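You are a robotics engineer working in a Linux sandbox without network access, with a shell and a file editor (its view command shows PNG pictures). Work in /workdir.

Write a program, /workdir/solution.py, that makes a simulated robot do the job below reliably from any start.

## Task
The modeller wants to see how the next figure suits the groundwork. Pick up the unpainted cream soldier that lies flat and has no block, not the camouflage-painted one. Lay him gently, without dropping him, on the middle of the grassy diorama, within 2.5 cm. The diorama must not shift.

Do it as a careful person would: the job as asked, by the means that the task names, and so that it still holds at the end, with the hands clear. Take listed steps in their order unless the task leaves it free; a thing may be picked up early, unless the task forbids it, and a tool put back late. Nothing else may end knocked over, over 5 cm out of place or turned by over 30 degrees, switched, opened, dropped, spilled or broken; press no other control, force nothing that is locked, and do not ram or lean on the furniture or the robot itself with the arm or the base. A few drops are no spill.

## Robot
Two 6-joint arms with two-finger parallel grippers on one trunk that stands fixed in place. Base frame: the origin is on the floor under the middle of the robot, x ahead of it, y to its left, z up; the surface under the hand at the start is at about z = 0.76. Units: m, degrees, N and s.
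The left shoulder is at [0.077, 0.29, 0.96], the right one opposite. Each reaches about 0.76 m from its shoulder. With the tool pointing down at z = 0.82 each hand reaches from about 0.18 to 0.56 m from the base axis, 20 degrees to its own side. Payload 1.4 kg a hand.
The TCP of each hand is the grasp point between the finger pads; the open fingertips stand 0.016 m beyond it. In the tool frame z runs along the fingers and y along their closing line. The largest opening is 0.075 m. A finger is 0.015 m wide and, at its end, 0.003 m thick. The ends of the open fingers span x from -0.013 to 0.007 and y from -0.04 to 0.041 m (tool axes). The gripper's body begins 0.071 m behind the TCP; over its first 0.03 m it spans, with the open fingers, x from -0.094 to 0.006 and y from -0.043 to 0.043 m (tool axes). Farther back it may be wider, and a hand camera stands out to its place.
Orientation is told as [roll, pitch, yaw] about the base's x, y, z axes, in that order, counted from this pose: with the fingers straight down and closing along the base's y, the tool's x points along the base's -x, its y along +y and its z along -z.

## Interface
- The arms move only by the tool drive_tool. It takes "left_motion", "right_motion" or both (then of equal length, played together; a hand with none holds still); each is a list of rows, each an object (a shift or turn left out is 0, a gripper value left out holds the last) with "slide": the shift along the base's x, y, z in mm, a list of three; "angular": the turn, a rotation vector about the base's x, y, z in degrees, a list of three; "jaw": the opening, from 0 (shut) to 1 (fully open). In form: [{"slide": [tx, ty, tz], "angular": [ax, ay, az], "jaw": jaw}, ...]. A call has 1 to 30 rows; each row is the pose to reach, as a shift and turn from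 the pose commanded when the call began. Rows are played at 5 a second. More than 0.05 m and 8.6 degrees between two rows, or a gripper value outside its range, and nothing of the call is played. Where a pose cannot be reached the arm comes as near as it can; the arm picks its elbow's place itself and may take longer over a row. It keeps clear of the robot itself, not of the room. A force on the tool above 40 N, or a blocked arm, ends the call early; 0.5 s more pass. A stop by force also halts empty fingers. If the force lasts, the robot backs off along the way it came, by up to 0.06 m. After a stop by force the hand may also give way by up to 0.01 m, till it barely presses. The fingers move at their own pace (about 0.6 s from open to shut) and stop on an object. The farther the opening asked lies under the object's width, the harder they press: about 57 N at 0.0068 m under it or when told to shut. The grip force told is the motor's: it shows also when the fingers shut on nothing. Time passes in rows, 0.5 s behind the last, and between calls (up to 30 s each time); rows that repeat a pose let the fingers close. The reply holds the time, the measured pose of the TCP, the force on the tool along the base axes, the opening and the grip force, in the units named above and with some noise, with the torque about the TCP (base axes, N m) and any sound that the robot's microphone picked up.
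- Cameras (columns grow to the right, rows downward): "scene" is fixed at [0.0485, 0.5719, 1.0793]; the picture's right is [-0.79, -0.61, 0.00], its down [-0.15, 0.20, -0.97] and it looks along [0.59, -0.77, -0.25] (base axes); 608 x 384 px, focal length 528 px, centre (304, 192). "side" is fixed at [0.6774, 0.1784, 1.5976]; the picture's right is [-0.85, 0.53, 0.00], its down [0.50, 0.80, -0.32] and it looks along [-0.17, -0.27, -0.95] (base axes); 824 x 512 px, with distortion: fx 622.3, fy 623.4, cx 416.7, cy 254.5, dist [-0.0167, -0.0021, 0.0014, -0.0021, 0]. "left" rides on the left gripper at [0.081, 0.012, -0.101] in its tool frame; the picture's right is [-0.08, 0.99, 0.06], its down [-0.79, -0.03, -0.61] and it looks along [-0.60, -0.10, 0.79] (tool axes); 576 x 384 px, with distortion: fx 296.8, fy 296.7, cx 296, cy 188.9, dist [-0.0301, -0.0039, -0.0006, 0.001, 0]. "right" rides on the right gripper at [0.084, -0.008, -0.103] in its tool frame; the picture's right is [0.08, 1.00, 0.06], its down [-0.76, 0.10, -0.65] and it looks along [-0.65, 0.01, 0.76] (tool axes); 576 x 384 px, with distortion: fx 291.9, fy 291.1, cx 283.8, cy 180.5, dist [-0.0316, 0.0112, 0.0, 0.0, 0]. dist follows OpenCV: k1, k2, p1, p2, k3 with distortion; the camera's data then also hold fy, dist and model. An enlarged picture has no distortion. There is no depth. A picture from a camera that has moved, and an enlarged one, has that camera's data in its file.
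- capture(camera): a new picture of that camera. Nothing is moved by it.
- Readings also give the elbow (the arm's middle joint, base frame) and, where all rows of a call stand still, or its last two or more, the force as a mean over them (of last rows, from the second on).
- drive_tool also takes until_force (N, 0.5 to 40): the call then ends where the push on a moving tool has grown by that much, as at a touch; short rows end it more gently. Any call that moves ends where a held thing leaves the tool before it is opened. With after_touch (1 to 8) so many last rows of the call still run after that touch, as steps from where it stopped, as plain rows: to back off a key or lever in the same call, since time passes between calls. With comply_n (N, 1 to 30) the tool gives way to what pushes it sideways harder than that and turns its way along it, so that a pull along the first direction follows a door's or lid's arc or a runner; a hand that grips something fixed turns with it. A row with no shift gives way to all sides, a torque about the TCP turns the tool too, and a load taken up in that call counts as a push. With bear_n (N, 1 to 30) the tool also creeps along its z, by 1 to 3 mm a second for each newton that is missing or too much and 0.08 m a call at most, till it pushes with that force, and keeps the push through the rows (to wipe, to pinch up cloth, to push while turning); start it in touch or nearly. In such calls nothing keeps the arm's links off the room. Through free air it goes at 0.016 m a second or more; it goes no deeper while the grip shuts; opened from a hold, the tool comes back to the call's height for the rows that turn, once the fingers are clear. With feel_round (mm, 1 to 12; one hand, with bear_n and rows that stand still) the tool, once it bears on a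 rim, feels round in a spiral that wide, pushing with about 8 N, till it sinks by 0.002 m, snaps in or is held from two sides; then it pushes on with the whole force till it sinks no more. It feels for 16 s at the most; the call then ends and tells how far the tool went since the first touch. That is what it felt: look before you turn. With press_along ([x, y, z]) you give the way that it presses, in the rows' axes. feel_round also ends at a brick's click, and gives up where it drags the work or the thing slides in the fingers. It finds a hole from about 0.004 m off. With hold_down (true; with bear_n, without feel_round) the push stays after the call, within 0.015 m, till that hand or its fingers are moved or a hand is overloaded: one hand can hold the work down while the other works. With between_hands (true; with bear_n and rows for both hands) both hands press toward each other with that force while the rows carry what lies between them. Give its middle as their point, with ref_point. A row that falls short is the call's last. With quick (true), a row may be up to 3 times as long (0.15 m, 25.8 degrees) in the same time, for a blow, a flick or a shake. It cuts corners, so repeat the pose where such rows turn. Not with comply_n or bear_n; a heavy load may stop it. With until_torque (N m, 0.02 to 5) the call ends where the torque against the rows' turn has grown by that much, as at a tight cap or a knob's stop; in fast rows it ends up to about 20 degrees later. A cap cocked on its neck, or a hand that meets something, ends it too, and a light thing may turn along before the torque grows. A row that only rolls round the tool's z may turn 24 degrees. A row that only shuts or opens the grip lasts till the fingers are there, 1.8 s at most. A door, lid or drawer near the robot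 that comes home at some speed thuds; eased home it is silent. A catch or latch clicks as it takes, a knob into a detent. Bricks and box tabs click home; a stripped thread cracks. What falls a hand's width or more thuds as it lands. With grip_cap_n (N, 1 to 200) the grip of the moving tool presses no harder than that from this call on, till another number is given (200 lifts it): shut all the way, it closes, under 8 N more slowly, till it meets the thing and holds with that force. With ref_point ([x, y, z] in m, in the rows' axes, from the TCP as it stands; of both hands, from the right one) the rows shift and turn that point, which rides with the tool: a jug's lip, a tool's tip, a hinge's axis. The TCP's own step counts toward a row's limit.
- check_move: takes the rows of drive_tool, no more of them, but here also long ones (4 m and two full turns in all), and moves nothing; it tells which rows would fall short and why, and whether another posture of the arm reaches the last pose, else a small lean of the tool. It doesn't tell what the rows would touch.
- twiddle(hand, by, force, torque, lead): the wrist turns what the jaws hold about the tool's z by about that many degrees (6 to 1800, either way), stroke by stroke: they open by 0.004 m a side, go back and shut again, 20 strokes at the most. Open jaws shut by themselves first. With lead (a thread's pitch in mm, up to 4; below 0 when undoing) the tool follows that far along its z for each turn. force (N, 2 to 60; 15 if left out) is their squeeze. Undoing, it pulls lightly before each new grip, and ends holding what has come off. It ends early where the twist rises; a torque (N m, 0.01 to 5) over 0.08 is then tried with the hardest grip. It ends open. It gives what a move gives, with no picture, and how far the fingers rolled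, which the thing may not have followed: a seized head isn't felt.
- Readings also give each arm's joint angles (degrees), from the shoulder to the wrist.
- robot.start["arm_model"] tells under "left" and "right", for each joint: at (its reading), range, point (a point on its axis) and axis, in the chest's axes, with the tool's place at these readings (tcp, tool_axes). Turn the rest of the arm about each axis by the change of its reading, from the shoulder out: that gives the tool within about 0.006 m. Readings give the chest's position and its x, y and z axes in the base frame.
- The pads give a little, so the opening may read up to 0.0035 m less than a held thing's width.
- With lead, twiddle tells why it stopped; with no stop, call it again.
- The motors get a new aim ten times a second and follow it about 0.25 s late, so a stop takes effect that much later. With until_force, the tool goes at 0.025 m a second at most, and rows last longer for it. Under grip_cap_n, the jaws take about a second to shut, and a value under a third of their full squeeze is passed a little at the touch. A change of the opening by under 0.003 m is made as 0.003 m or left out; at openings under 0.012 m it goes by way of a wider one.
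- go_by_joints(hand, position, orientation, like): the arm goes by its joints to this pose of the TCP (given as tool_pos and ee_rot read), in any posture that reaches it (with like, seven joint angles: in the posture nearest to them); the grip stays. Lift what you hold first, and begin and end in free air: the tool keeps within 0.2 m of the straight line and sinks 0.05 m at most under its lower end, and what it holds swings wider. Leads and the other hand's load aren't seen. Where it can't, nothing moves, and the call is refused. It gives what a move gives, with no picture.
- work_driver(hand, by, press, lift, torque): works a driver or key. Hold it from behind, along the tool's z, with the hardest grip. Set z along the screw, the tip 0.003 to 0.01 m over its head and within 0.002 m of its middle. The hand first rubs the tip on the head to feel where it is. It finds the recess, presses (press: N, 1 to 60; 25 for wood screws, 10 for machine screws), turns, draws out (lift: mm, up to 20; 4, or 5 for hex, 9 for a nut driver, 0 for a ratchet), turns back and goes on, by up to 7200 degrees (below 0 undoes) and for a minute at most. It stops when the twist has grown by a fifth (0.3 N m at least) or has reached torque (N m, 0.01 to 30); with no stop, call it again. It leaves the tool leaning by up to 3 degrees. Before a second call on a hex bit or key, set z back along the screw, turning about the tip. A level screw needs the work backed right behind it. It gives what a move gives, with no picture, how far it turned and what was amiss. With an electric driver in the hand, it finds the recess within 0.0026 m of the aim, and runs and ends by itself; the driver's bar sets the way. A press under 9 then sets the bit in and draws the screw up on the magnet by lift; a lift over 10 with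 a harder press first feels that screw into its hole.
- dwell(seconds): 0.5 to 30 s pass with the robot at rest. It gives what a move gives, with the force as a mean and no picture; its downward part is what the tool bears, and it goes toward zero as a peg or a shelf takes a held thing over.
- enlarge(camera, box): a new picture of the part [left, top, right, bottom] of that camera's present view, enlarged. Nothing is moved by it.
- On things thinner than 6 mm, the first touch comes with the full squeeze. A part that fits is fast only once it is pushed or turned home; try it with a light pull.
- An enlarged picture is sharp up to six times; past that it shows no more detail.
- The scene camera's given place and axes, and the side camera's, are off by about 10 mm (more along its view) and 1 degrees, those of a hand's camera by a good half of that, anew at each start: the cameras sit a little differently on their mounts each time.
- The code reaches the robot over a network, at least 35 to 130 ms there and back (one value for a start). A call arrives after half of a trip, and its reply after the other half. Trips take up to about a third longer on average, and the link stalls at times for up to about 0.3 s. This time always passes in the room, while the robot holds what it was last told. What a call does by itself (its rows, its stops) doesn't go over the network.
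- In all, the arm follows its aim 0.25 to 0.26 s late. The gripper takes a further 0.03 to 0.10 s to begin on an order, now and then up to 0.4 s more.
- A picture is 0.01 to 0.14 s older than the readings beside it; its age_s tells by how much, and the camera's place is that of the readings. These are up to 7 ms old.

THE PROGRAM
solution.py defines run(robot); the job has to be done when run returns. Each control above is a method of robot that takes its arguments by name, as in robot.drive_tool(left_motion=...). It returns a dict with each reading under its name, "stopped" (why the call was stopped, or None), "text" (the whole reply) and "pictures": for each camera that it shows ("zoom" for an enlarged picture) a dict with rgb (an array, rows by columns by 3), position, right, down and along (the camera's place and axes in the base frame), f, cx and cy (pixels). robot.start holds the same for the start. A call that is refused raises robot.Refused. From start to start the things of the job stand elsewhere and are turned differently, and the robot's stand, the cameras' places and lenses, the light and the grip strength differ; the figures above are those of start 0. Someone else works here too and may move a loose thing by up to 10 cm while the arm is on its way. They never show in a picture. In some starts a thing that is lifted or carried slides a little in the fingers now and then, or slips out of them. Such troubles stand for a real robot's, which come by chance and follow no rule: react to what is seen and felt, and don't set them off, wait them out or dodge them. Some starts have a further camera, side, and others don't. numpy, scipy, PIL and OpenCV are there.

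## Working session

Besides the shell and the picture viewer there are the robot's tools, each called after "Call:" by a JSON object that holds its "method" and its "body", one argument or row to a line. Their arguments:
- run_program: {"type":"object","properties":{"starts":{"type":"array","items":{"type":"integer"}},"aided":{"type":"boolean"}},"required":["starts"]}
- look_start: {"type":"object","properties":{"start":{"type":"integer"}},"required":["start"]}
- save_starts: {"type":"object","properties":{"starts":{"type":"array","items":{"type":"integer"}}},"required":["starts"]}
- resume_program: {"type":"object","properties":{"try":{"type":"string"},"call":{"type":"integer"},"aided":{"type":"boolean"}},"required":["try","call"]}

Start 0 reads:
time: 0.0
left_tool_pos: [0.3086, 0.1303, 0.9603]
left_ee_rot: [0.2, -0.4, 0.0]
left_wrist_force: [-0.2, 0.3, 0.0]
left_moment: [-0.01, 0.0, 0.04]
left_opening: 0.0751
left_finger_force: 0.1
left_joint angles: [30.3, 14.3, 0.0, 92.8, 72.6, 90.4, 30.3]
left_elbow: [0.1341, 0.2571, 1.2159]
right_tool_pos: [0.3056, -0.1324, 0.9601]
right_ee_rot: [0.5, 0.0, 0.0]
right_wrist_force: [-0.2, -0.4, -0.2]
right_moment: [0.04, -0.02, -0.04]
right_opening: 0.0751
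right_finger_force: 0.1
right_joint angles: [29.8, 13.6, 0.0, 93.8, 72.4, 89.5, 29.8]
right_elbow: [0.1311, -0.2589, 1.217]
chest position: [-0.0001, -0.0, 0.96]
chest axes: [[1.0, 0.0001, 0.0], [-0.0001, 1.0, 0.0], [0.0, 0.0, 1.0]]
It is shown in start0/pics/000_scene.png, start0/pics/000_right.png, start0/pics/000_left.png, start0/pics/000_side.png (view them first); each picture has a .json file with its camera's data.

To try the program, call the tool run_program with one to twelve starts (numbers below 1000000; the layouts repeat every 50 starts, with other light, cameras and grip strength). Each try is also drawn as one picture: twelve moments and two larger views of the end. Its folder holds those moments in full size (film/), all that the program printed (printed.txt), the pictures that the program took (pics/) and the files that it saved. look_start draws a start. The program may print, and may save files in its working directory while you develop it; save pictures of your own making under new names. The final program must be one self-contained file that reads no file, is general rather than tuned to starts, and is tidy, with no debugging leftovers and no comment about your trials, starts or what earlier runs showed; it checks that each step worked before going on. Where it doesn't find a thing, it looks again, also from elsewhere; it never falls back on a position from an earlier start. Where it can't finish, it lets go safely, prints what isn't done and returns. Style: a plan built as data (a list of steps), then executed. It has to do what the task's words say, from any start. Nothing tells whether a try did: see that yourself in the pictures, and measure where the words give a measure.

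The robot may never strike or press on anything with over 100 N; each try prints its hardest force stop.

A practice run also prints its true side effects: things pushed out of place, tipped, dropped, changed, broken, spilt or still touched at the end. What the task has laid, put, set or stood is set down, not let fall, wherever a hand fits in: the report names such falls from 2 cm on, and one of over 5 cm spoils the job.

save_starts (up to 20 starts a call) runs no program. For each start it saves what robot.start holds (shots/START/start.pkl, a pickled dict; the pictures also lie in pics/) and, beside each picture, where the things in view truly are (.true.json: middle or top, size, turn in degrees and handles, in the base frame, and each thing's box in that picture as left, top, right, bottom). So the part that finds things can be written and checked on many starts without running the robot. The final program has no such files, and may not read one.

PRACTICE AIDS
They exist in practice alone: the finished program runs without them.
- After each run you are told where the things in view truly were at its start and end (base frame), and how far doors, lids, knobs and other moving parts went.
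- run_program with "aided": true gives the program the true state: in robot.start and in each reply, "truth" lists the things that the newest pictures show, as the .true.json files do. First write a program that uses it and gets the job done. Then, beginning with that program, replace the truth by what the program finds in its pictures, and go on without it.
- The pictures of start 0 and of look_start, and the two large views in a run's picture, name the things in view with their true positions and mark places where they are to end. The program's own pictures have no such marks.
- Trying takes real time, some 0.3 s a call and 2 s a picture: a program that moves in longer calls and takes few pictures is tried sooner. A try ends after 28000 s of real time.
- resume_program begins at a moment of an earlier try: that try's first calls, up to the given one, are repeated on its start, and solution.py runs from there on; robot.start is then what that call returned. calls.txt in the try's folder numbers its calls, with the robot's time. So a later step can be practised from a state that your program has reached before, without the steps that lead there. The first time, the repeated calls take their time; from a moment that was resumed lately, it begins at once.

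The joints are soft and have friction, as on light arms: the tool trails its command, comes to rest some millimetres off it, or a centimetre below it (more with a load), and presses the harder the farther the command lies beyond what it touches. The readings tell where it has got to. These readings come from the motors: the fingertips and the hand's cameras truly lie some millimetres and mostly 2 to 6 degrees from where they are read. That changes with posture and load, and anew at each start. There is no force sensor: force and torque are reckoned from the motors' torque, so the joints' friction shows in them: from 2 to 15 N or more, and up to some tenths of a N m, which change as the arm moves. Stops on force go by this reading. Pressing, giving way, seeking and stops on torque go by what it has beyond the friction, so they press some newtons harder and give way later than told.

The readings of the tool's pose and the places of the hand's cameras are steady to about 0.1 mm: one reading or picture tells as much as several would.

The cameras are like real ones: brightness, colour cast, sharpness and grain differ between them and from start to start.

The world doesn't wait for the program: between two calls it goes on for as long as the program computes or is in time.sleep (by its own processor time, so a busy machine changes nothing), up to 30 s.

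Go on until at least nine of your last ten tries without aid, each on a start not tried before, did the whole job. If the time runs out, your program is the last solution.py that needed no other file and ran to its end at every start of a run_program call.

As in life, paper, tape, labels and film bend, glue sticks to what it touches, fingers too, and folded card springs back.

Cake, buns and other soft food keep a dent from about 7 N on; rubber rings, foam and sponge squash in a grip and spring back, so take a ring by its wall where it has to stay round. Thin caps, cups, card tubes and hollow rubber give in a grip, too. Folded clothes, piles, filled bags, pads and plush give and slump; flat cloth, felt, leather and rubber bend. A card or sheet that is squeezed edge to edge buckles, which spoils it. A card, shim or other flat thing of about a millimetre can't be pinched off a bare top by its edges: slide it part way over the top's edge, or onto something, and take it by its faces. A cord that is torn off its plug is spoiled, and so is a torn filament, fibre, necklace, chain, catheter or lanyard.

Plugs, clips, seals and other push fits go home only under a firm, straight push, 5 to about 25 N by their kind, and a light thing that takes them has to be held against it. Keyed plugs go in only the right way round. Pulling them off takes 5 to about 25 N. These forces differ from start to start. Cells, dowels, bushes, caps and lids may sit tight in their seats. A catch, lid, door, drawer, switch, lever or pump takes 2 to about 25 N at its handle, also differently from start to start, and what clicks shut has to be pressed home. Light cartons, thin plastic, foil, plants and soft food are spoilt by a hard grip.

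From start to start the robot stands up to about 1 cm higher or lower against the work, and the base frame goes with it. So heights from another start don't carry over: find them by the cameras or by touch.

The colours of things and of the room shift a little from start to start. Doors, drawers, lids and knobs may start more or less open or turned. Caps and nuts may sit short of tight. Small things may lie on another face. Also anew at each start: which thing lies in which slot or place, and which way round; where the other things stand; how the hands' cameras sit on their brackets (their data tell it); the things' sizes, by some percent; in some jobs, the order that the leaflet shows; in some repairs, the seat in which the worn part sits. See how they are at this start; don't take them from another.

```bash
cd /workdir; ls -laR . | head -50; cat start0/pics/*.json; nproc; python -V
```

```text
.:
total 16
drwxr-xr-x  4 agent agent 4096 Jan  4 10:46 .
drwxr-xr-x 22 root  root  4096 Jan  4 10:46 ..
drwxr-xr-x  2 agent agent 4096 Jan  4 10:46 pics
drwxr-xr-x  3 agent agent 4096 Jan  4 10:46 start0

./pics:
total 8
drwxr-xr-x 2 agent agent 4096 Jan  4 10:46 .
drwxr-xr-x 4 agent agent 4096 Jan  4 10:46 ..

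./start0:
total 12
drwxr-xr-x 3 agent agent 4096 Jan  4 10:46 .
drwxr-xr-x 4 agent agent 4096 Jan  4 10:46 ..
drwxr-xr-x 2 agent agent 4096 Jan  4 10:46 pics

./start0/pics:
total 1592
drwxr-xr-x 2 agent agent   4096 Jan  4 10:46 .
drwxr-xr-x 3 agent agent   4096 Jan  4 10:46 ..
-rw-r--r-- 1 agent agent    276 Jan  1  1970 000_left.json
-rw-r--r-- 1 agent agent 269938 Jan  1  1970 000_left.png
-rw-r--r-- 1 agent agent    271 Jan  1  1970 000_right.json
-rw-r--r-- 1 agent agent 315953 Jan  1  1970 000_right.png
-rw-r--r-- 1 agent agent    197 Jan  1  1970 000_scene.json
-rw-r--r-- 1 agent agent 342732 Jan  1  1970 000_scene.png
-rw-r--r-- 1 agent agent    276 Jan  1  1970 000_side.json
-rw-r--r-- 1 agent agent 671363 Jan  1  1970 000_side.png
{"position": [0.2263, 0.1416, 1.0621], "right": [0.0857, 0.9948, -0.0549], "down": [0.7877, -0.034, 0.6151], "along": [0.61, -0.0959, -0.7866], "f": 296.8, "cx": 296.0, "cy": 188.9, "fy": 296.7, "dist": [-0.0301, -0.0039, -0.0006, 0.001, 0], "model": "radial", "age_s": 0.055}{"position": [0.2216, -0.1409, 1.0632], "right": [-0.0788, 0.9958, -0.0474], "down": [0.7576, 0.0908, 0.6464], "along": [0.648, 0.0151, -0.7616], "f": 291.9, "cx": 283.8, "cy": 180.5, "fy": 291.1, "dist": [-0.0316, 0.0112, 0.0, 0.0, 0], "model": "radial", "age_s": 0.031}{"position": [0.0485, 0.5719, 1.0793], "right": [-0.7945, -0.6073, 0.0], "down": [-0.152, 0.1988, -0.9682], "along": [0.588, -0.7692, -0.2503], "f": 527.5, "cx": 304.0, "cy": 192.0, "age_s": 0.068}{"position": [0.6774, 0.1784, 1.5976], "right": [-0.8475, 0.5308, 0.0], "down": [0.5023, 0.802, -0.3233], "along": [-0.1716, -0.274, -0.9463], "f": 622.3, "cx": 416.7, "cy": 254.5, "fy": 623.4, "dist": [-0.0167, -0.0021, 0.0014, -0.0021, 0], "model": "radial", "age_s": 0.093}2
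Python 3.13.15
```

View /workdir/start0/pics/000_scene.png

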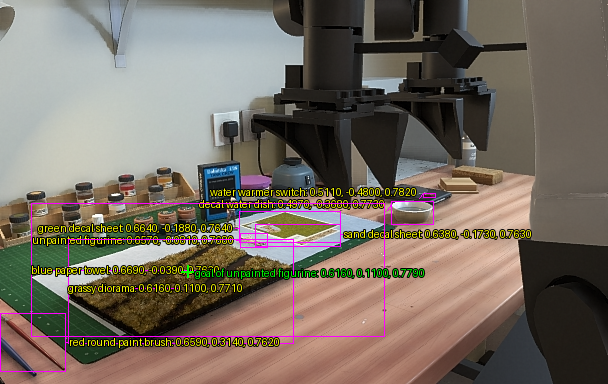

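View /workdir/start0/pics/000_right.png

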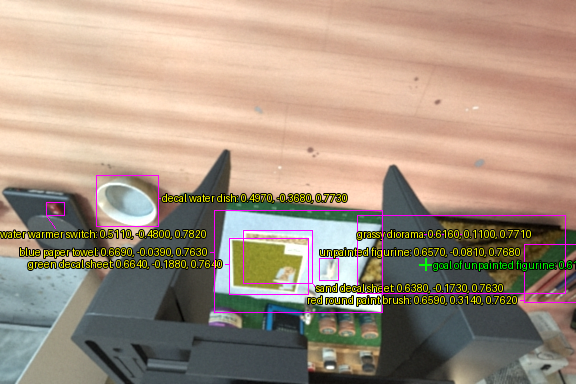

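View /workdir/start0/pics/000_left.png

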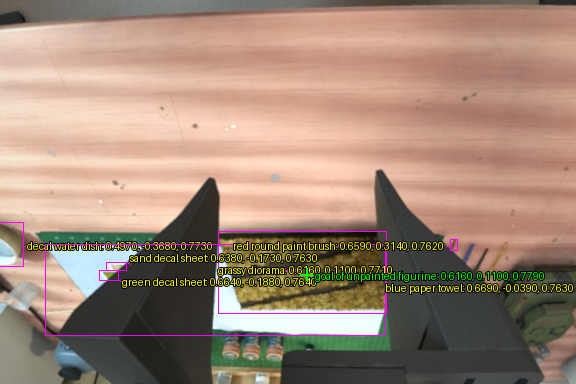

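View /workdir/start0/pics/000_side.png

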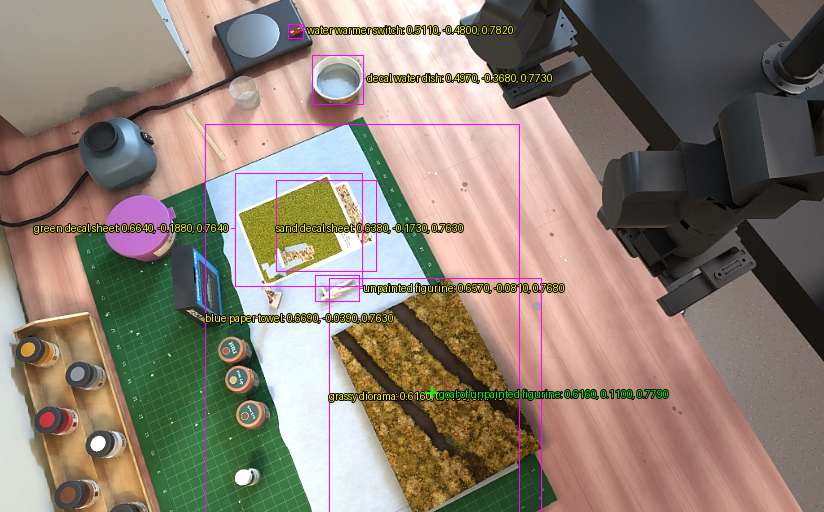

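Call:
{"method": "save_starts", "body": {
  "starts": [0,1,2,3,4,5,6,7,8,9,10,11,12,13,14,15,16,17,18,19]
}}

```text
shots/0: start.pkl, pics/000_scene.true.json, pics/000_right.true.json, pics/000_left.true.json, pics/000_side.true.json
shots/1: start.pkl, pics/000_scene.true.json, pics/000_right.true.json, pics/000_left.true.json, pics/000_side.true.json
shots/2: start.pkl, pics/000_scene.true.json, pics/000_right.true.json, pics/000_left.true.json, pics/000_side.true.json
shots/3: start.pkl, pics/000_scene.true.json, pics/000_right.true.json, pics/000_left.true.json, pics/000_side.true.json
shots/4: start.pkl, pics/000_scene.true.json, pics/000_right.true.json, pics/000_left.true.json, pics/000_side.true.json
shots/5: start.pkl, pics/000_scene.true.json, pics/000_right.true.json, pics/000_left.true.json, pics/000_side.true.json
shots/6: start.pkl, pics/000_scene.true.json, pics/000_right.true.json, pics/000_left.true.json, pics/000_side.true.json
shots/7: start.pkl, pics/000_scene.true.json, pics/000_right.true.json, pics/000_left.true.json, pics/000_side.true.json
shots/8: start.pkl, pics/000_scene.true.json, pics/000_right.true.json, pics/000_left.true.json, pics/000_side.true.json
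shots/9: start.pkl, pics/000_scene.true.json, pics/000_right.true.json, pics/000_left.true.json, pics/000_side.true.json
shots/10: start.pkl, pics/000_scene.true.json, pics/000_right.true.json, pics/000_left.true.json, pics/000_side.true.json
shots/11: start.pkl, pics/000_scene.true.json, pics/000_right.true.json, pics/000_left.true.json, pics/000_side.true.json
shots/12: start.pkl, pics/000_scene.true.json, pics/000_right.true.json, pics/000_left.true.json, pics/000_side.true.json
shots/13: start.pkl, pics/000_scene.true.json, pics/000_right.true.json, pics/000_left.true.json, pics/000_side.true.json
shots/14: start.pkl, pics/000_scene.true.json, pics/000_right.true.json, pics/000_left.true.json, pics/000_side.true.json
shots/15: start.pkl, pics/000_scene.true.json, pics/000_right.true.json, pics/000_left.true.json, pics/000_side.true.json
shots/16: start.pkl, pics/000_scene.true.json, pics/000_right.true.json, pics/000_left.true.json, pics/000_side.true.json
shots/17: start.pkl, pics/000_scene.true.json, pics/000_right.true.json, pics/000_left.true.json, pics/000_side.true.json
shots/18: start.pkl, pics/000_scene.true.json, pics/000_right.true.json, pics/000_left.true.json, pics/000_side.true.json
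shots/19: start.pkl, pics/000_scene.true.json, pics/000_right.true.json, pics/000_left.true.json, pics/000_side.true.json
```

```bash
cd /workdir; ls shots/0 shots/0/pics; cat shots/0/pics/000_side.true.json; echo; python -c "
import pickle
d=pickle.load(open('shots/0/start.pkl','rb'))
for k,v in d.items():
    if k=='pictures':
        for c,p in v.items(): print(c,{a:(b if a!='rgb' else b.shape) for a,b in p.items()})
    else: print(k,':',v)
"
```

```text
shots/0:
pics
start.pkl

shots/0/pics:
000_left.json
000_left.png
000_left.true.json
000_right.json
000_right.png
000_right.true.json
000_scene.json
000_scene.png
000_scene.true.json
000_side.json
000_side.png
000_side.true.json
{"time_s": 0.0, "things": [{"name": "unpainted figurine", "centre": [0.657, -0.081, 0.768], "size": [0.026, 0.009, 0.056], "yaw": -93.0, "tilt": 90, "foot_top_z": [0.763, 0.772], "box": [315, 275, 359, 301]}, {"name": "grassy diorama", "centre": [0.616, 0.11, 0.771], "size": [0.255, 0.182, 0.015], "yaw": 86.0, "tilt": 0, "foot_top_z": [0.763, 0.778], "box": [329, 278, 541, 516]}, {"name": "decal water dish", "centre": [0.497, -0.368, 0.773], "size": [0.08, 0.08, 0.027], "yaw": -75.0, "tilt": 0, "foot_top_z": [0.76, 0.787], "box": [312, 55, 363, 104]}, {"name": "sand decal sheet", "centre": [0.638, -0.173, 0.763], "corners": [[0.702, -0.232, 0.763], [0.711, -0.141, 0.763], [0.576, -0.112, 0.763], [0.566, -0.219, 0.763]], "top_z": 0.763, "own_corners": [[0.576, -0.112, 0.763], [0.566, -0.219, 0.763], [0.702, -0.232, 0.763], [0.711, -0.141, 0.763]], "lies_open": 1.0, "box": [276, 180, 376, 271]}, {"name": "green decal sheet", "centre": [0.664, -0.188, 0.764], "corners": [[0.732, -0.257, 0.764], [0.745, -0.132, 0.764], [0.596, -0.117, 0.765], [0.584, -0.242, 0.765]], "top_z": 0.765, "own_corners":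 [[0.596, -0.117, 0.765], [0.584, -0.242, 0.765], [0.732, -0.257, 0.764], [0.745, -0.132, 0.764]], "lies_open": 1.0, "box": [235, 173, 362, 286]}, {"name": "blue paper towel", "centre": [0.669, -0.039, 0.763], "corners": [[0.748, -0.324, 0.763], [0.831, 0.223, 0.763], [0.572, 0.248, 0.763], [0.518, -0.301, 0.763]], "top_z": 0.764, "own_corners": [[0.572, 0.248, 0.763], [0.518, -0.301, 0.763], [0.748, -0.324, 0.763], [0.831, 0.223, 0.763]], "lies_open": 1.0, "box": [205, 124, 519, 516]}, {"name": "water warmer switch", "centre": [0.511, -0.48, 0.782], "handles": [[0.504, -0.48, 0.785]], "moves": "turns", "axis": [-0.1, -1.0, 0.0], "pivot": [0.511, -0.48, 0.781], "now": -7.0, "shut_open": [-7.0, 7.0], "box": [288, 24, 303, 38]}, {"name": "red round paint brush", "centre": [0.659, 0.314, 0.762], "size": [0.19, 0.006, 0.006], "yaw": -5.0, "tilt": 1, "foot_top_z": [0.758, 0.767]}]}
stopped : None
text : time: 0.0
left_tool_pos: [0.3086, 0.1303, 0.9603]
left_ee_rot: [0.2, -0.4, 0.0]
left_wrist_force: [-0.2, 0.3, 0.0]
left_moment: [-0.01, 0.0, 0.04]
left_opening: 0.0751
left_finger_force: 0.1
left_joint angles: [30.3, 14.3, 0.0, 92.8, 72.6, 90.4, 30.3]
left_elbow: [0.1341, 0.2571, 1.2159]
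right_tool_pos: [0.3056, -0.1324, 0.9601]
right_ee_rot: [0.5, 0.0, 0.0]
right_wrist_force: [-0.2, -0.4, -0.2]
right_moment: [0.04, -0.02, -0.04]
right_opening: 0.0751
right_finger_force: 0.1
right_joint angles: [29.8, 13.6, 0.0, 93.8, 72.4, 89.5, 29.8]
right_elbow: [0.1311, -0.2589, 1.217]
chest position: [-0.0001, -0.0, 0.96]
chest axes: [[1.0, 0.0001, 0.0], [-0.0001, 1.0, 0.0], [0.0, 0.0, 1.0]]
time : 0.0
left_tool_pos : [0.3086, 0.1303, 0.9603]
left_ee_rot : [0.2, -0.4, 0.0]
left_wrist_force : [-0.2, 0.3, 0.0]
left_moment : [-0.01, 0.0, 0.04]
left_opening : 0.0751
left_finger_force : 0.1
left_joint angles : [30.3, 14.3, 0.0, 92.8, 72.6, 90.4, 30.3]
left_elbow : [0.1341, 0.2571, 1.2159]
right_tool_pos : [0.3056, -0.1324, 0.9601]
right_ee_rot : [0.5, 0.0, 0.0]
right_wrist_force : [-0.2, -0.4, -0.2]
right_moment : [0.04, -0.02, -0.04]
right_opening : 0.0751
right_finger_force : 0.1
right_joint angles : [29.8, 13.6, 0.0, 93.8, 72.4, 89.5, 29.8]
right_elbow : [0.1311, -0.2589, 1.217]
chest position : [-0.0001, -0.0, 0.96]
chest axes : [[1.0, 0.0001, 0.0], [-0.0001, 1.0, 0.0], [0.0, 0.0, 1.0]]
scene {'position': array([0.0485, 0.5719, 1.0793]), 'right': array([-0.7945, -0.6073,  0.    ]), 'down': array([-0.152 ,  0.1988, -0.9682]), 'along': array([ 0.588 , -0.7692, -0.2503]), 'f': 527.5, 'cx': 304.0, 'cy': 192.0, 'age_s': 0.068, 'rgb': (384, 608, 3)}
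right {'position': array([ 0.2216, -0.1409,  1.0632]), 'right': array([-0.0788,  0.9958, -0.0474]), 'down': array([0.7576, 0.0908, 0.6464]), 'along': array([ 0.648 ,  0.0151, -0.7616]), 'f': 291.9, 'cx': 283.8, 'cy': 180.5, 'fy': 291.1, 'dist': array([-0.0316,  0.0112,  0.    ,  0.    ,  0.    ]), 'model': 'radial', 'age_s': 0.031, 'rgb': (384, 576, 3)}
left {'position': array([0.2263, 0.1416, 1.0621]), 'right': array([ 0.0857,  0.9948, -0.0549]), 'down': array([ 0.7877, -0.034 ,  0.6151]), 'along': array([ 0.61  , -0.0959, -0.7866]), 'f': 296.8, 'cx': 296.0, 'cy': 188.9, 'fy': 296.7, 'dist': array([-0.0301, -0.0039, -0.0006,  0.001 ,  0.    ]), 'model': 'radial', 'age_s': 0.055, 'rgb': (384, 576, 3)}
side {'position': array([0.6774, 0.1784, 1.5976]), 'right': array([-0.8475,  0.5308,  0.    ]), 'down': array([ 0.5023,  0.802 , -0.3233]), 'along': array([-0.1716, -0.274 , -0.9463]), 'f': 622.3, 'cx': 416.7, 'cy': 254.5, 'fy': 623.4, 'dist': array([-0.0167, -0.0021,  0.0014, -0.0021,  0.    ]), 'model': 'radial', 'age_s': 0.093, 'rgb': (512, 824, 3)}
arm_model : {'left': {'at': [30.32, 14.32, 0.0, 92.85, 72.56, 90.39, 30.26], 'range': [[-148.0, 173.0], [-88.0, 118.0], [0.0, 0.0], [2.0, 175.0], [-88.0, 88.0], [2.0, 178.0], [-118.0, 118.0]], 'point': [[0.06, 0.3, -0.0409], [0.0773, 0.2899, 0.0], [0.0773, 0.2899, 0.0], [0.1336, 0.2569, 0.2558], [0.351, 0.1298, 0.2408], [0.3854, 0.1097, 0.167], [0.3516, 0.1298, 0.1315]], 'axis': [[0.0, 0.0, -1.0], [0.5048, 0.8633, 0.0], [0.0, 0.0, 0.0], [0.5048, 0.8633, 0.0], [0.5048, 0.8633, 0.0], [0.8633, -0.5048, 0.0047], [-0.0075, -0.0035, 1.0]], 'slides': [False, False, False, False, False, False, False], 'tcp': [0.3086, 0.1303, 0.0002], 'tool_axes': [[-1.0, 0.0009, -0.0075], [0.0009, 1.0, 0.0035], [0.0075, 0.0035, -1.0]]}, 'right': {'at':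 [29.82, 13.59, 0.0, 93.83, 72.35, 89.53, 29.84], 'range': [[-148.0, 173.0], [-88.0, 118.0], [0.0, 0.0], [2.0, 175.0], [-88.0, 88.0], [2.0, 178.0], [-118.0, 118.0]], 'point': [[0.06, -0.3, -0.0409], [0.0773, -0.29, 0.0], [0.0773, -0.29, 0.0], [0.1312, -0.2592, 0.2566], [0.3496, -0.134, 0.2405], [0.3841, -0.1142, 0.1667], [0.3498, -0.1335, 0.1312]], 'axis': [[0.0, 0.0, 1.0], [-0.4973, 0.8676, 0.0], [0.0, 0.0, 0.0], [-0.4973, 0.8676, 0.0], [-0.4973, 0.8676, 0.0], [-0.8676, -0.4973, -0.004], [-0.0006, 0.0092, -1.0]], 'slides': [False, False, False, False, False, False, False], 'tcp': [0.3057, -0.1323, 0.0002], 'tool_axes': [[-1.0, 0.0003, 0.0006], [0.0003, 1.0, 0.0092], [-0.0006, 0.0092, -1.0]]}}
```

Call:
{"method": "save_starts", "body": {
  "starts": [20,21,22,23,24,25,26,27,28,29,30,31,32,33,34,35,36,37,38,39]
}}

```text
shots/20: start.pkl, pics/000_scene.true.json, pics/000_right.true.json, pics/000_left.true.json, pics/000_side.true.json
shots/21: start.pkl, pics/000_scene.true.json, pics/000_right.true.json, pics/000_left.true.json, pics/000_side.true.json
shots/22: start.pkl, pics/000_scene.true.json, pics/000_right.true.json, pics/000_left.true.json, pics/000_side.true.json
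shots/23: start.pkl, pics/000_scene.true.json, pics/000_right.true.json, pics/000_left.true.json, pics/000_side.true.json
shots/24: start.pkl, pics/000_scene.true.json, pics/000_right.true.json, pics/000_left.true.json, pics/000_side.true.json
shots/25: start.pkl, pics/000_scene.true.json, pics/000_right.true.json, pics/000_left.true.json, pics/000_side.true.json
shots/26: start.pkl, pics/000_scene.true.json, pics/000_right.true.json, pics/000_left.true.json, pics/000_side.true.json
shots/27: start.pkl, pics/000_scene.true.json, pics/000_right.true.json, pics/000_left.true.json, pics/000_side.true.json
shots/28: start.pkl, pics/000_scene.true.json, pics/000_right.true.json, pics/000_left.true.json, pics/000_side.true.json
shots/29: start.pkl, pics/000_scene.true.json, pics/000_right.true.json, pics/000_left.true.json, pics/000_side.true.json
shots/30: start.pkl, pics/000_scene.true.json, pics/000_right.true.json, pics/000_left.true.json, pics/000_side.true.json
shots/31: start.pkl, pics/000_scene.true.json, pics/000_right.true.json, pics/000_left.true.json, pics/000_side.true.json
shots/32: start.pkl, pics/000_scene.true.json, pics/000_right.true.json, pics/000_left.true.json, pics/000_side.true.json
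shots/33: start.pkl, pics/000_scene.true.json, pics/000_right.true.json, pics/000_left.true.json, pics/000_side.true.json
shots/34: start.pkl, pics/000_scene.true.json, pics/000_right.true.json, pics/000_left.true.json, pics/000_side.true.json
shots/35: start.pkl, pics/000_scene.true.json, pics/000_right.true.json, pics/000_left.true.json, pics/000_side.true.json
shots/36: start.pkl, pics/000_scene.true.json, pics/000_right.true.json, pics/000_left.true.json, pics/000_side.true.json
shots/37: start.pkl, pics/000_scene.true.json, pics/000_right.true.json, pics/000_left.true.json, pics/000_side.true.json
shots/38: start.pkl, pics/000_scene.true.json, pics/000_right.true.json, pics/000_left.true.json, pics/000_side.true.json
shots/39: start.pkl, pics/000_scene.true.json, pics/000_right.true.json, pics/000_left.true.json, pics/000_side.true.json
```

Call:
{"method": "save_starts", "body": {
  "starts": [40,41,42,43,44,45,46,47,48,49]
}}

```text
shots/40: start.pkl, pics/000_scene.true.json, pics/000_right.true.json, pics/000_left.true.json, pics/000_side.true.json
shots/41: start.pkl, pics/000_scene.true.json, pics/000_right.true.json, pics/000_left.true.json, pics/000_side.true.json
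shots/42: start.pkl, pics/000_scene.true.json, pics/000_right.true.json, pics/000_left.true.json, pics/000_side.true.json
shots/43: start.pkl, pics/000_scene.true.json, pics/000_right.true.json, pics/000_left.true.json, pics/000_side.true.json
shots/44: start.pkl, pics/000_scene.true.json, pics/000_right.true.json, pics/000_left.true.json, pics/000_side.true.json
shots/45: start.pkl, pics/000_scene.true.json, pics/000_right.true.json, pics/000_left.true.json, pics/000_side.true.json
shots/46: start.pkl, pics/000_scene.true.json, pics/000_right.true.json, pics/000_left.true.json, pics/000_side.true.json
shots/47: start.pkl, pics/000_scene.true.json, pics/000_right.true.json, pics/000_left.true.json, pics/000_side.true.json
shots/48: start.pkl, pics/000_scene.true.json, pics/000_right.true.json, pics/000_left.true.json, pics/000_side.true.json
shots/49: start.pkl, pics/000_scene.true.json, pics/000_right.true.json, pics/000_left.true.json, pics/000_side.true.json
```

```bash
cd /workdir; cat > common.py <<'E'
import json,glob,pickle,numpy as np
def truth(s):
    T={}
    for f in glob.glob(f'shots/{s}/pics/*.true.json'):
        for t in json.load(open(f))['things']: T[t['name']]=t
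    return T
def start(s): return pickle.load(open(f'shots/{s}/start.pkl','rb'))
E
python -c "
from common import *
names=set()
for s in range(50):
    T=truth(s); d=start(s); names|=set(T)
    f=T.get('unpainted figurine');g=T['grassy diorama']
    print(s,f['centre'],f['size'],f['yaw'],f['tilt'],f['foot_top_z'],'|',g['centre'],g['size'],g['yaw'],g['foot_top_z'],d['pictures'].get('side',{}).get('position'),d['pictures']['scene']['position'])
print(names)
"
```

```text
0 [0.657, -0.081, 0.768] [0.026, 0.009, 0.056] -93.0 90 [0.763, 0.772] | [0.616, 0.11, 0.771] [0.255, 0.182, 0.015] 86.0 [0.763, 0.778] [0.6774 0.1784 1.5976] [0.0485 0.5719 1.0793]
1 [0.553, -0.091, 0.764] [0.029, 0.01, 0.059] -83.0 90 [0.759, 0.77] | [0.535, 0.152, 0.768] [0.255, 0.182, 0.015] 86.0 [0.76, 0.775] [ 0.4468 -0.3863  1.7141] [0.6841 0.6847 1.2442]
2 [0.553, -0.01, 0.763] [0.027, 0.009, 0.055] -81.0 90 [0.759, 0.768] | [0.494, 0.21, 0.766] [0.255, 0.182, 0.015] 137.0 [0.759, 0.773] [ 0.2345 -0.0396  1.5758] [0.0145 1.057  1.2421]
3 [0.538, -0.043, 0.775] [0.029, 0.01, 0.06] -81.0 90 [0.769, 0.781] | [0.526, 0.218, 0.778] [0.255, 0.182, 0.015] 10.0 [0.771, 0.785] [0.4219 0.3052 1.6164] [0.1331 0.7037 1.1557]
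4 [0.57, -0.089, 0.775] [0.026, 0.009, 0.056] -83.0 90 [0.771, 0.779] | [0.531, 0.082, 0.778] [0.255, 0.182, 0.015] 0.0 [0.771, 0.785] [ 0.6111 -0.2282  1.5626] [ 0.0505 -0.5153  1.0507]
5 [0.602, -0.095, 0.777] [0.027, 0.009, 0.055] -88.0 90 [0.772, 0.781] | [0.577, 0.077, 0.78] [0.255, 0.182, 0.015] -86.0 [0.772, 0.787] [0.4761 0.1135 1.6166] [0.1708 0.6366 1.0899]
6 [0.517, -0.175, 0.764] [0.025, 0.008, 0.057] -89.0 90 [0.76, 0.768] | [0.515, 0.011, 0.767] [0.255, 0.182, 0.015] 0.0 [0.76, 0.775] [ 0.6815 -0.146   1.5441] [0.7995 0.5209 1.0279]
7 [0.546, -0.133, 0.773] [0.027, 0.009, 0.055] -91.0 90 [0.768, 0.777] | [0.539, 0.099, 0.776] [0.255, 0.182, 0.015] -174.0 [0.768, 0.783] [0.2909 0.0731 1.5903] [0.1697 0.6223 1.0665]
8 [0.526, -0.189, 0.767] [0.028, 0.009, 0.057] -90.0 90 [0.762, 0.771] | [0.47, 0.06, 0.769] [0.255, 0.182, 0.015] -94.0 [0.762, 0.777] [ 0.2783 -0.144   1.7214] [-0.004   0.5303  1.1233]
9 [0.565, -0.093, 0.764] [0.027, 0.009, 0.059] -87.0 90 [0.76, 0.769] | [0.552, 0.099, 0.767] [0.255, 0.182, 0.015] 94.0 [0.76, 0.775] [ 0.3157 -0.021   1.7422] [0.333  0.7075 1.0417]
10 [0.516, -0.128, 0.765] [0.026, 0.009, 0.054] -91.0 90 [0.761, 0.769] | [0.526, 0.057, 0.768] [0.255, 0.182, 0.015] 88.0 [0.761, 0.775] [0.6369 0.1301 1.549 ] [0.7167 0.6079 1.0321]
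11 [0.576, -0.162, 0.773] [0.028, 0.009, 0.054] -88.0 90 [0.769, 0.778] | [0.559, 0.056, 0.776] [0.255, 0.182, 0.015] 18.0 [0.769, 0.783] [ 0.7542 -0.2224  1.7295] [0.1237 0.9365 1.1128]
12 [0.541, -0.13, 0.759] [0.028, 0.009, 0.058] -92.0 90 [0.754, 0.764] | [0.546, 0.099, 0.762] [0.255, 0.182, 0.015] -16.0 [0.754, 0.769] [ 0.422  -0.0639  1.7399] [-0.2383  0.7848  1.1426]
13 [0.593, -0.094, 0.771] [0.027, 0.009, 0.057] -92.0 90 [0.767, 0.776] | [0.615, 0.128, 0.774] [0.255, 0.182, 0.015] -84.0 [0.767, 0.781] [0.3974 0.0536 1.7674] [0.4451 0.719  1.1998]
14 [0.553, -0.047, 0.763] [0.025, 0.009, 0.054] -89.0 90 [0.758, 0.767] | [0.538, 0.08, 0.766] [0.255, 0.182, 0.015] 178.0 [0.758, 0.773] [ 0.539  -0.1586  1.7246] [0.0441 0.4988 1.1723]
15 [0.606, -0.119, 0.769] [0.027, 0.009, 0.058] -85.0 90 [0.765, 0.774] | [0.591, 0.067, 0.772] [0.255, 0.182, 0.015] -108.0 [0.765, 0.78] [0.3269 0.0114 1.6151] [ 0.7677 -0.6431  1.1129]
16 [0.585, -0.103, 0.769] [0.027, 0.009, 0.055] -83.0 90 [0.764, 0.773] | [0.577, 0.117, 0.771] [0.255, 0.182, 0.015] -88.0 [0.764, 0.779] [ 0.5308 -0.0881  1.7648] [0.6674 0.6875 1.1514]
17 [0.568, -0.102, 0.772] [0.025, 0.009, 0.055] -88.0 90 [0.768, 0.776] | [0.565, 0.096, 0.775] [0.255, 0.182, 0.015] 110.0 [0.768, 0.782] [0.5011 0.2233 1.6017] [0.7534 0.6707 1.1153]
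18 [0.555, -0.155, 0.774] [0.026, 0.009, 0.059] -92.0 90 [0.77, 0.779] | [0.55, 0.028, 0.777] [0.255, 0.182, 0.015] 100.0 [0.77, 0.785] [0.4319 0.0352 1.6115] [0.0114 0.8886 1.0881]
19 [0.587, -0.08, 0.771] [0.025, 0.009, 0.057] -83.0 90 [0.767, 0.776] | [0.561, 0.106, 0.775] [0.255, 0.182, 0.015] -103.0 [0.767, 0.782] [0.7463 0.1264 1.5981] [0.1217 0.6553 1.0832]
20 [0.504, -0.165, 0.763] [0.029, 0.01, 0.058] -94.0 90 [0.757, 0.769] | [0.481, 0.022, 0.766] [0.255, 0.182, 0.015] -118.0 [0.759, 0.773] [ 0.2833 -0.1173  1.5898] [ 0.1472 -0.621   1.1327]
21 [0.559, -0.128, 0.778] [0.026, 0.009, 0.055] -90.0 90 [0.773, 0.782] | [0.556, 0.047, 0.781] [0.255, 0.182, 0.015] 170.0 [0.773, 0.788] [ 0.4902 -0.2449  1.5879] [0.4775 0.6474 1.1483]
22 [0.52, -0.165, 0.774] [0.028, 0.009, 0.055] -89.0 90 [0.769, 0.779] | [0.508, 0.034, 0.777] [0.255, 0.182, 0.015] -115.0 [0.769, 0.784] [ 0.1973 -0.1187  1.7282] [0.7811 0.5274 1.2207]
23 [0.578, -0.111, 0.774] [0.028, 0.01, 0.055] -84.0 90 [0.769, 0.778] | [0.549, 0.093, 0.776] [0.255, 0.182, 0.015] -112.0 [0.769, 0.784] [ 0.5246 -0.1562  1.7818] [0.122  1.0304 1.1614]
24 [0.573, -0.117, 0.762] [0.028, 0.009, 0.054] -88.0 90 [0.758, 0.767] | [0.554, 0.051, 0.765] [0.255, 0.182, 0.015] 83.0 [0.758, 0.773] [ 0.6931 -0.0439  1.5554] [0.0411 0.4884 1.0638]
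25 [0.574, -0.04, 0.766] [0.028, 0.009, 0.055] -84.0 90 [0.762, 0.771] | [0.537, 0.21, 0.769] [0.255, 0.182, 0.015] 94.0 [0.762, 0.777] [0.2356 0.1447 1.621 ] [ 0.1494 -0.5336  1.0452]
26 [0.551, -0.051, 0.766] [0.026, 0.009, 0.06] -81.0 90 [0.762, 0.77] | [0.513, 0.16, 0.769] [0.255, 0.182, 0.015] 71.0 [0.762, 0.776] [ 0.6123 -0.0489  1.6142] [0.0299 0.706  1.0445]
27 [0.515, -0.164, 0.765] [0.027, 0.009, 0.061] -94.0 90 [0.76, 0.769] | [0.514, 0.032, 0.767] [0.255, 0.182, 0.015] -65.0 [0.76, 0.775] [ 0.6554 -0.0807  1.5875] [0.7997 0.5566 1.1658]
28 [0.548, -0.137, 0.764] [0.027, 0.009, 0.057] -85.0 90 [0.76, 0.769] | [0.509, 0.049, 0.767] [0.255, 0.182, 0.015] 149.0 [0.76, 0.774] [ 0.0982 -0.4197  2.0195] [0.4031 0.6054 1.2406]
29 [0.535, -0.14, 0.771] [0.029, 0.01, 0.055] -87.0 90 [0.766, 0.776] | [0.518, 0.099, 0.773] [0.255, 0.182, 0.015] -1.0 [0.766, 0.781] [0.4511 0.2496 1.5698] [ 0.0618 -0.5295  1.0526]
30 [0.543, -0.038, 0.762] [0.027, 0.009, 0.06] -82.0 90 [0.757, 0.766] | [0.52, 0.162, 0.765] [0.255, 0.182, 0.015] -74.0 [0.757, 0.772] [ 0.513  -0.0847  1.7668] [ 0.5638 -0.8984  1.0521]
31 [0.557, -0.097, 0.759] [0.027, 0.009, 0.053] -88.0 90 [0.754, 0.763] | [0.483, 0.115, 0.761] [0.255, 0.182, 0.015] -93.0 [0.754, 0.769] [ 0.227  -0.1491  1.7076] [0.759  0.6101 1.0794]
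32 [0.584, -0.041, 0.773] [0.025, 0.008, 0.056] -84.0 90 [0.769, 0.778] | [0.529, 0.182, 0.777] [0.255, 0.182, 0.015] 70.0 [0.769, 0.784] [0.229  0.0618 1.5903] [0.8028 0.7541 1.0408]
33 [0.612, -0.137, 0.771] [0.027, 0.009, 0.055] -83.0 90 [0.766, 0.775] | [0.579, 0.112, 0.774] [0.255, 0.182, 0.015] -87.0 [0.766, 0.781] [0.7481 0.0127 1.5937] [ 0.6056 -0.6137  1.2128]
34 [0.577, -0.06, 0.777] [0.026, 0.009, 0.058] -83.0 90 [0.772, 0.781] | [0.548, 0.129, 0.78] [0.255, 0.182, 0.015] 74.0 [0.772, 0.787] [0.7195 0.2328 1.5712] [0.008  0.9462 1.2248]
35 [0.54, -0.099, 0.759] [0.026, 0.009, 0.058] -87.0 90 [0.755, 0.764] | [0.493, 0.114, 0.762] [0.255, 0.182, 0.015] -109.0 [0.755, 0.77] [ 0.2041 -0.0699  1.7391] [0.203  0.6692 1.1297]
36 [0.541, -0.043, 0.764] [0.029, 0.01, 0.061] -81.0 90 [0.758, 0.77] | [0.478, 0.118, 0.767] [0.255, 0.182, 0.015] -1.0 [0.759, 0.774] [ 0.1682 -0.2017  1.6915] [0.2389 0.6746 1.1102]
37 [0.581, -0.001, 0.762] [0.027, 0.009, 0.059] -81.0 90 [0.757, 0.766] | [0.513, 0.268, 0.765] [0.255, 0.182, 0.015] -175.0 [0.757, 0.772] [ 0.5126 -0.124   1.774 ] [0.0228 0.9734 1.3913]
38 [0.541, -0.047, 0.778] [0.027, 0.009, 0.06] -83.0 90 [0.773, 0.782] | [0.502, 0.149, 0.781] [0.255, 0.182, 0.015] 100.0 [0.773, 0.788] [ 0.4986 -0.1474  1.773 ] [0.1528 1.0366 1.143 ]
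39 [0.527, -0.119, 0.777] [0.029, 0.01, 0.06] -90.0 90 [0.771, 0.783] | [0.478, 0.06, 0.78] [0.255, 0.182, 0.015] 72.0 [0.773, 0.787] [ 0.1931 -0.0608  2.0698] [0.7319 0.59   1.0977]
40 [0.555, -0.143, 0.772] [0.025, 0.008, 0.061] -91.0 90 [0.768, 0.776] | [0.549, 0.122, 0.775] [0.255, 0.182, 0.015] -3.0 [0.768, 0.782] [ 0.5378 -0.056   1.7572] [-0.1033 -0.745   1.1028]
41 [0.528, -0.099, 0.764] [0.029, 0.01, 0.061] -86.0 90 [0.758, 0.77] | [0.507, 0.072, 0.767] [0.255, 0.182, 0.015] 82.0 [0.76, 0.774] [0.2327 0.0173 1.5654] [0.07   0.9578 1.1214]
42 [0.605, -0.13, 0.759] [0.025, 0.009, 0.059] -82.0 90 [0.755, 0.763] | [0.572, 0.119, 0.762] [0.255, 0.182, 0.015] -89.0 [0.755, 0.77] [ 0.6404 -0.028   1.7562] [0.7874 0.6144 1.2241]
43 [0.532, -0.135, 0.766] [0.027, 0.009, 0.057] -85.0 90 [0.761, 0.77] | [0.509, 0.057, 0.769] [0.255, 0.182, 0.015] -79.0 [0.761, 0.776] [ 0.1981 -0.1051  1.5453] [-0.0119 -0.9064  1.1076]
44 [0.594, -0.138, 0.775] [0.027, 0.009, 0.058] -85.0 90 [0.771, 0.78] | [0.559, 0.089, 0.778] [0.255, 0.182, 0.015] 55.0 [0.771, 0.785] [0.4757 0.2595 1.6231] [0.1285 0.6419 1.1136]
45 [0.532, -0.105, 0.76] [0.027, 0.009, 0.058] -84.0 90 [0.756, 0.765] | [0.472, 0.094, 0.763] [0.255, 0.182, 0.015] -90.0 [0.756, 0.771] [0.3988 0.1845 1.5906] [ 0.0994 -0.5829  1.0689]
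46 [0.523, -0.124, 0.774] [0.027, 0.009, 0.053] -88.0 90 [0.769, 0.778] | [0.551, 0.128, 0.777] [0.255, 0.182, 0.015] -4.0 [0.769, 0.784] [0.3285 0.3219 1.9192] [0.7773 0.5848 1.2071]
47 [0.578, -0.138, 0.763] [0.027, 0.009, 0.058] -87.0 90 [0.759, 0.768] | [0.562, 0.072, 0.766] [0.255, 0.182, 0.015] 120.0 [0.759, 0.773] [0.5154 0.2034 1.6379] [-0.0629 -0.8132  1.3393]
48 [0.562, -0.075, 0.759] [0.028, 0.009, 0.053] -85.0 90 [0.754, 0.763] | [0.515, 0.14, 0.762] [0.255, 0.182, 0.015] -63.0 [0.754, 0.769] [ 0.6904 -0.01    1.7395] [ 0.0436 -0.7738  1.2514]
49 [0.583, -0.072, 0.773] [0.026, 0.009, 0.059] -86.0 90 [0.769, 0.777] | [0.516, 0.108, 0.776] [0.255, 0.182, 0.015] 82.0 [0.769, 0.783] [0.2227 0.1491 1.9522] [-0.0477  0.959   1.1869]
{'dry mud pigment jar', 'wooden stirrer', 'tank barrel', 'green decal sheet', 'tank crew box', 'square beech plinth', 'dry mud jar lid', 'paint mixer switch', 'black flat pigment brush', 'rinsing jar', 'primer spray can', 'model tank', 'dark earth pigment jar', 'blue mop dusting brush', 'right turret hatch', 'spray button', 'tank turret', 'decal water dish', 'blue paper towel', 'yellow liner brush', 'mixing cup', 'red round paint brush', 'sanding block', 'dark earth jar lid', 'water warmer', 'softener cap', 'sand decal sheet', 'water warmer switch', 'left turret hatch', 'unpainted figurine', 'rust pigment jar', 'rust jar lid', 'green craft mat', 'tank crew box lid', 'camouflaged figurine', 'grassy diorama'}
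```

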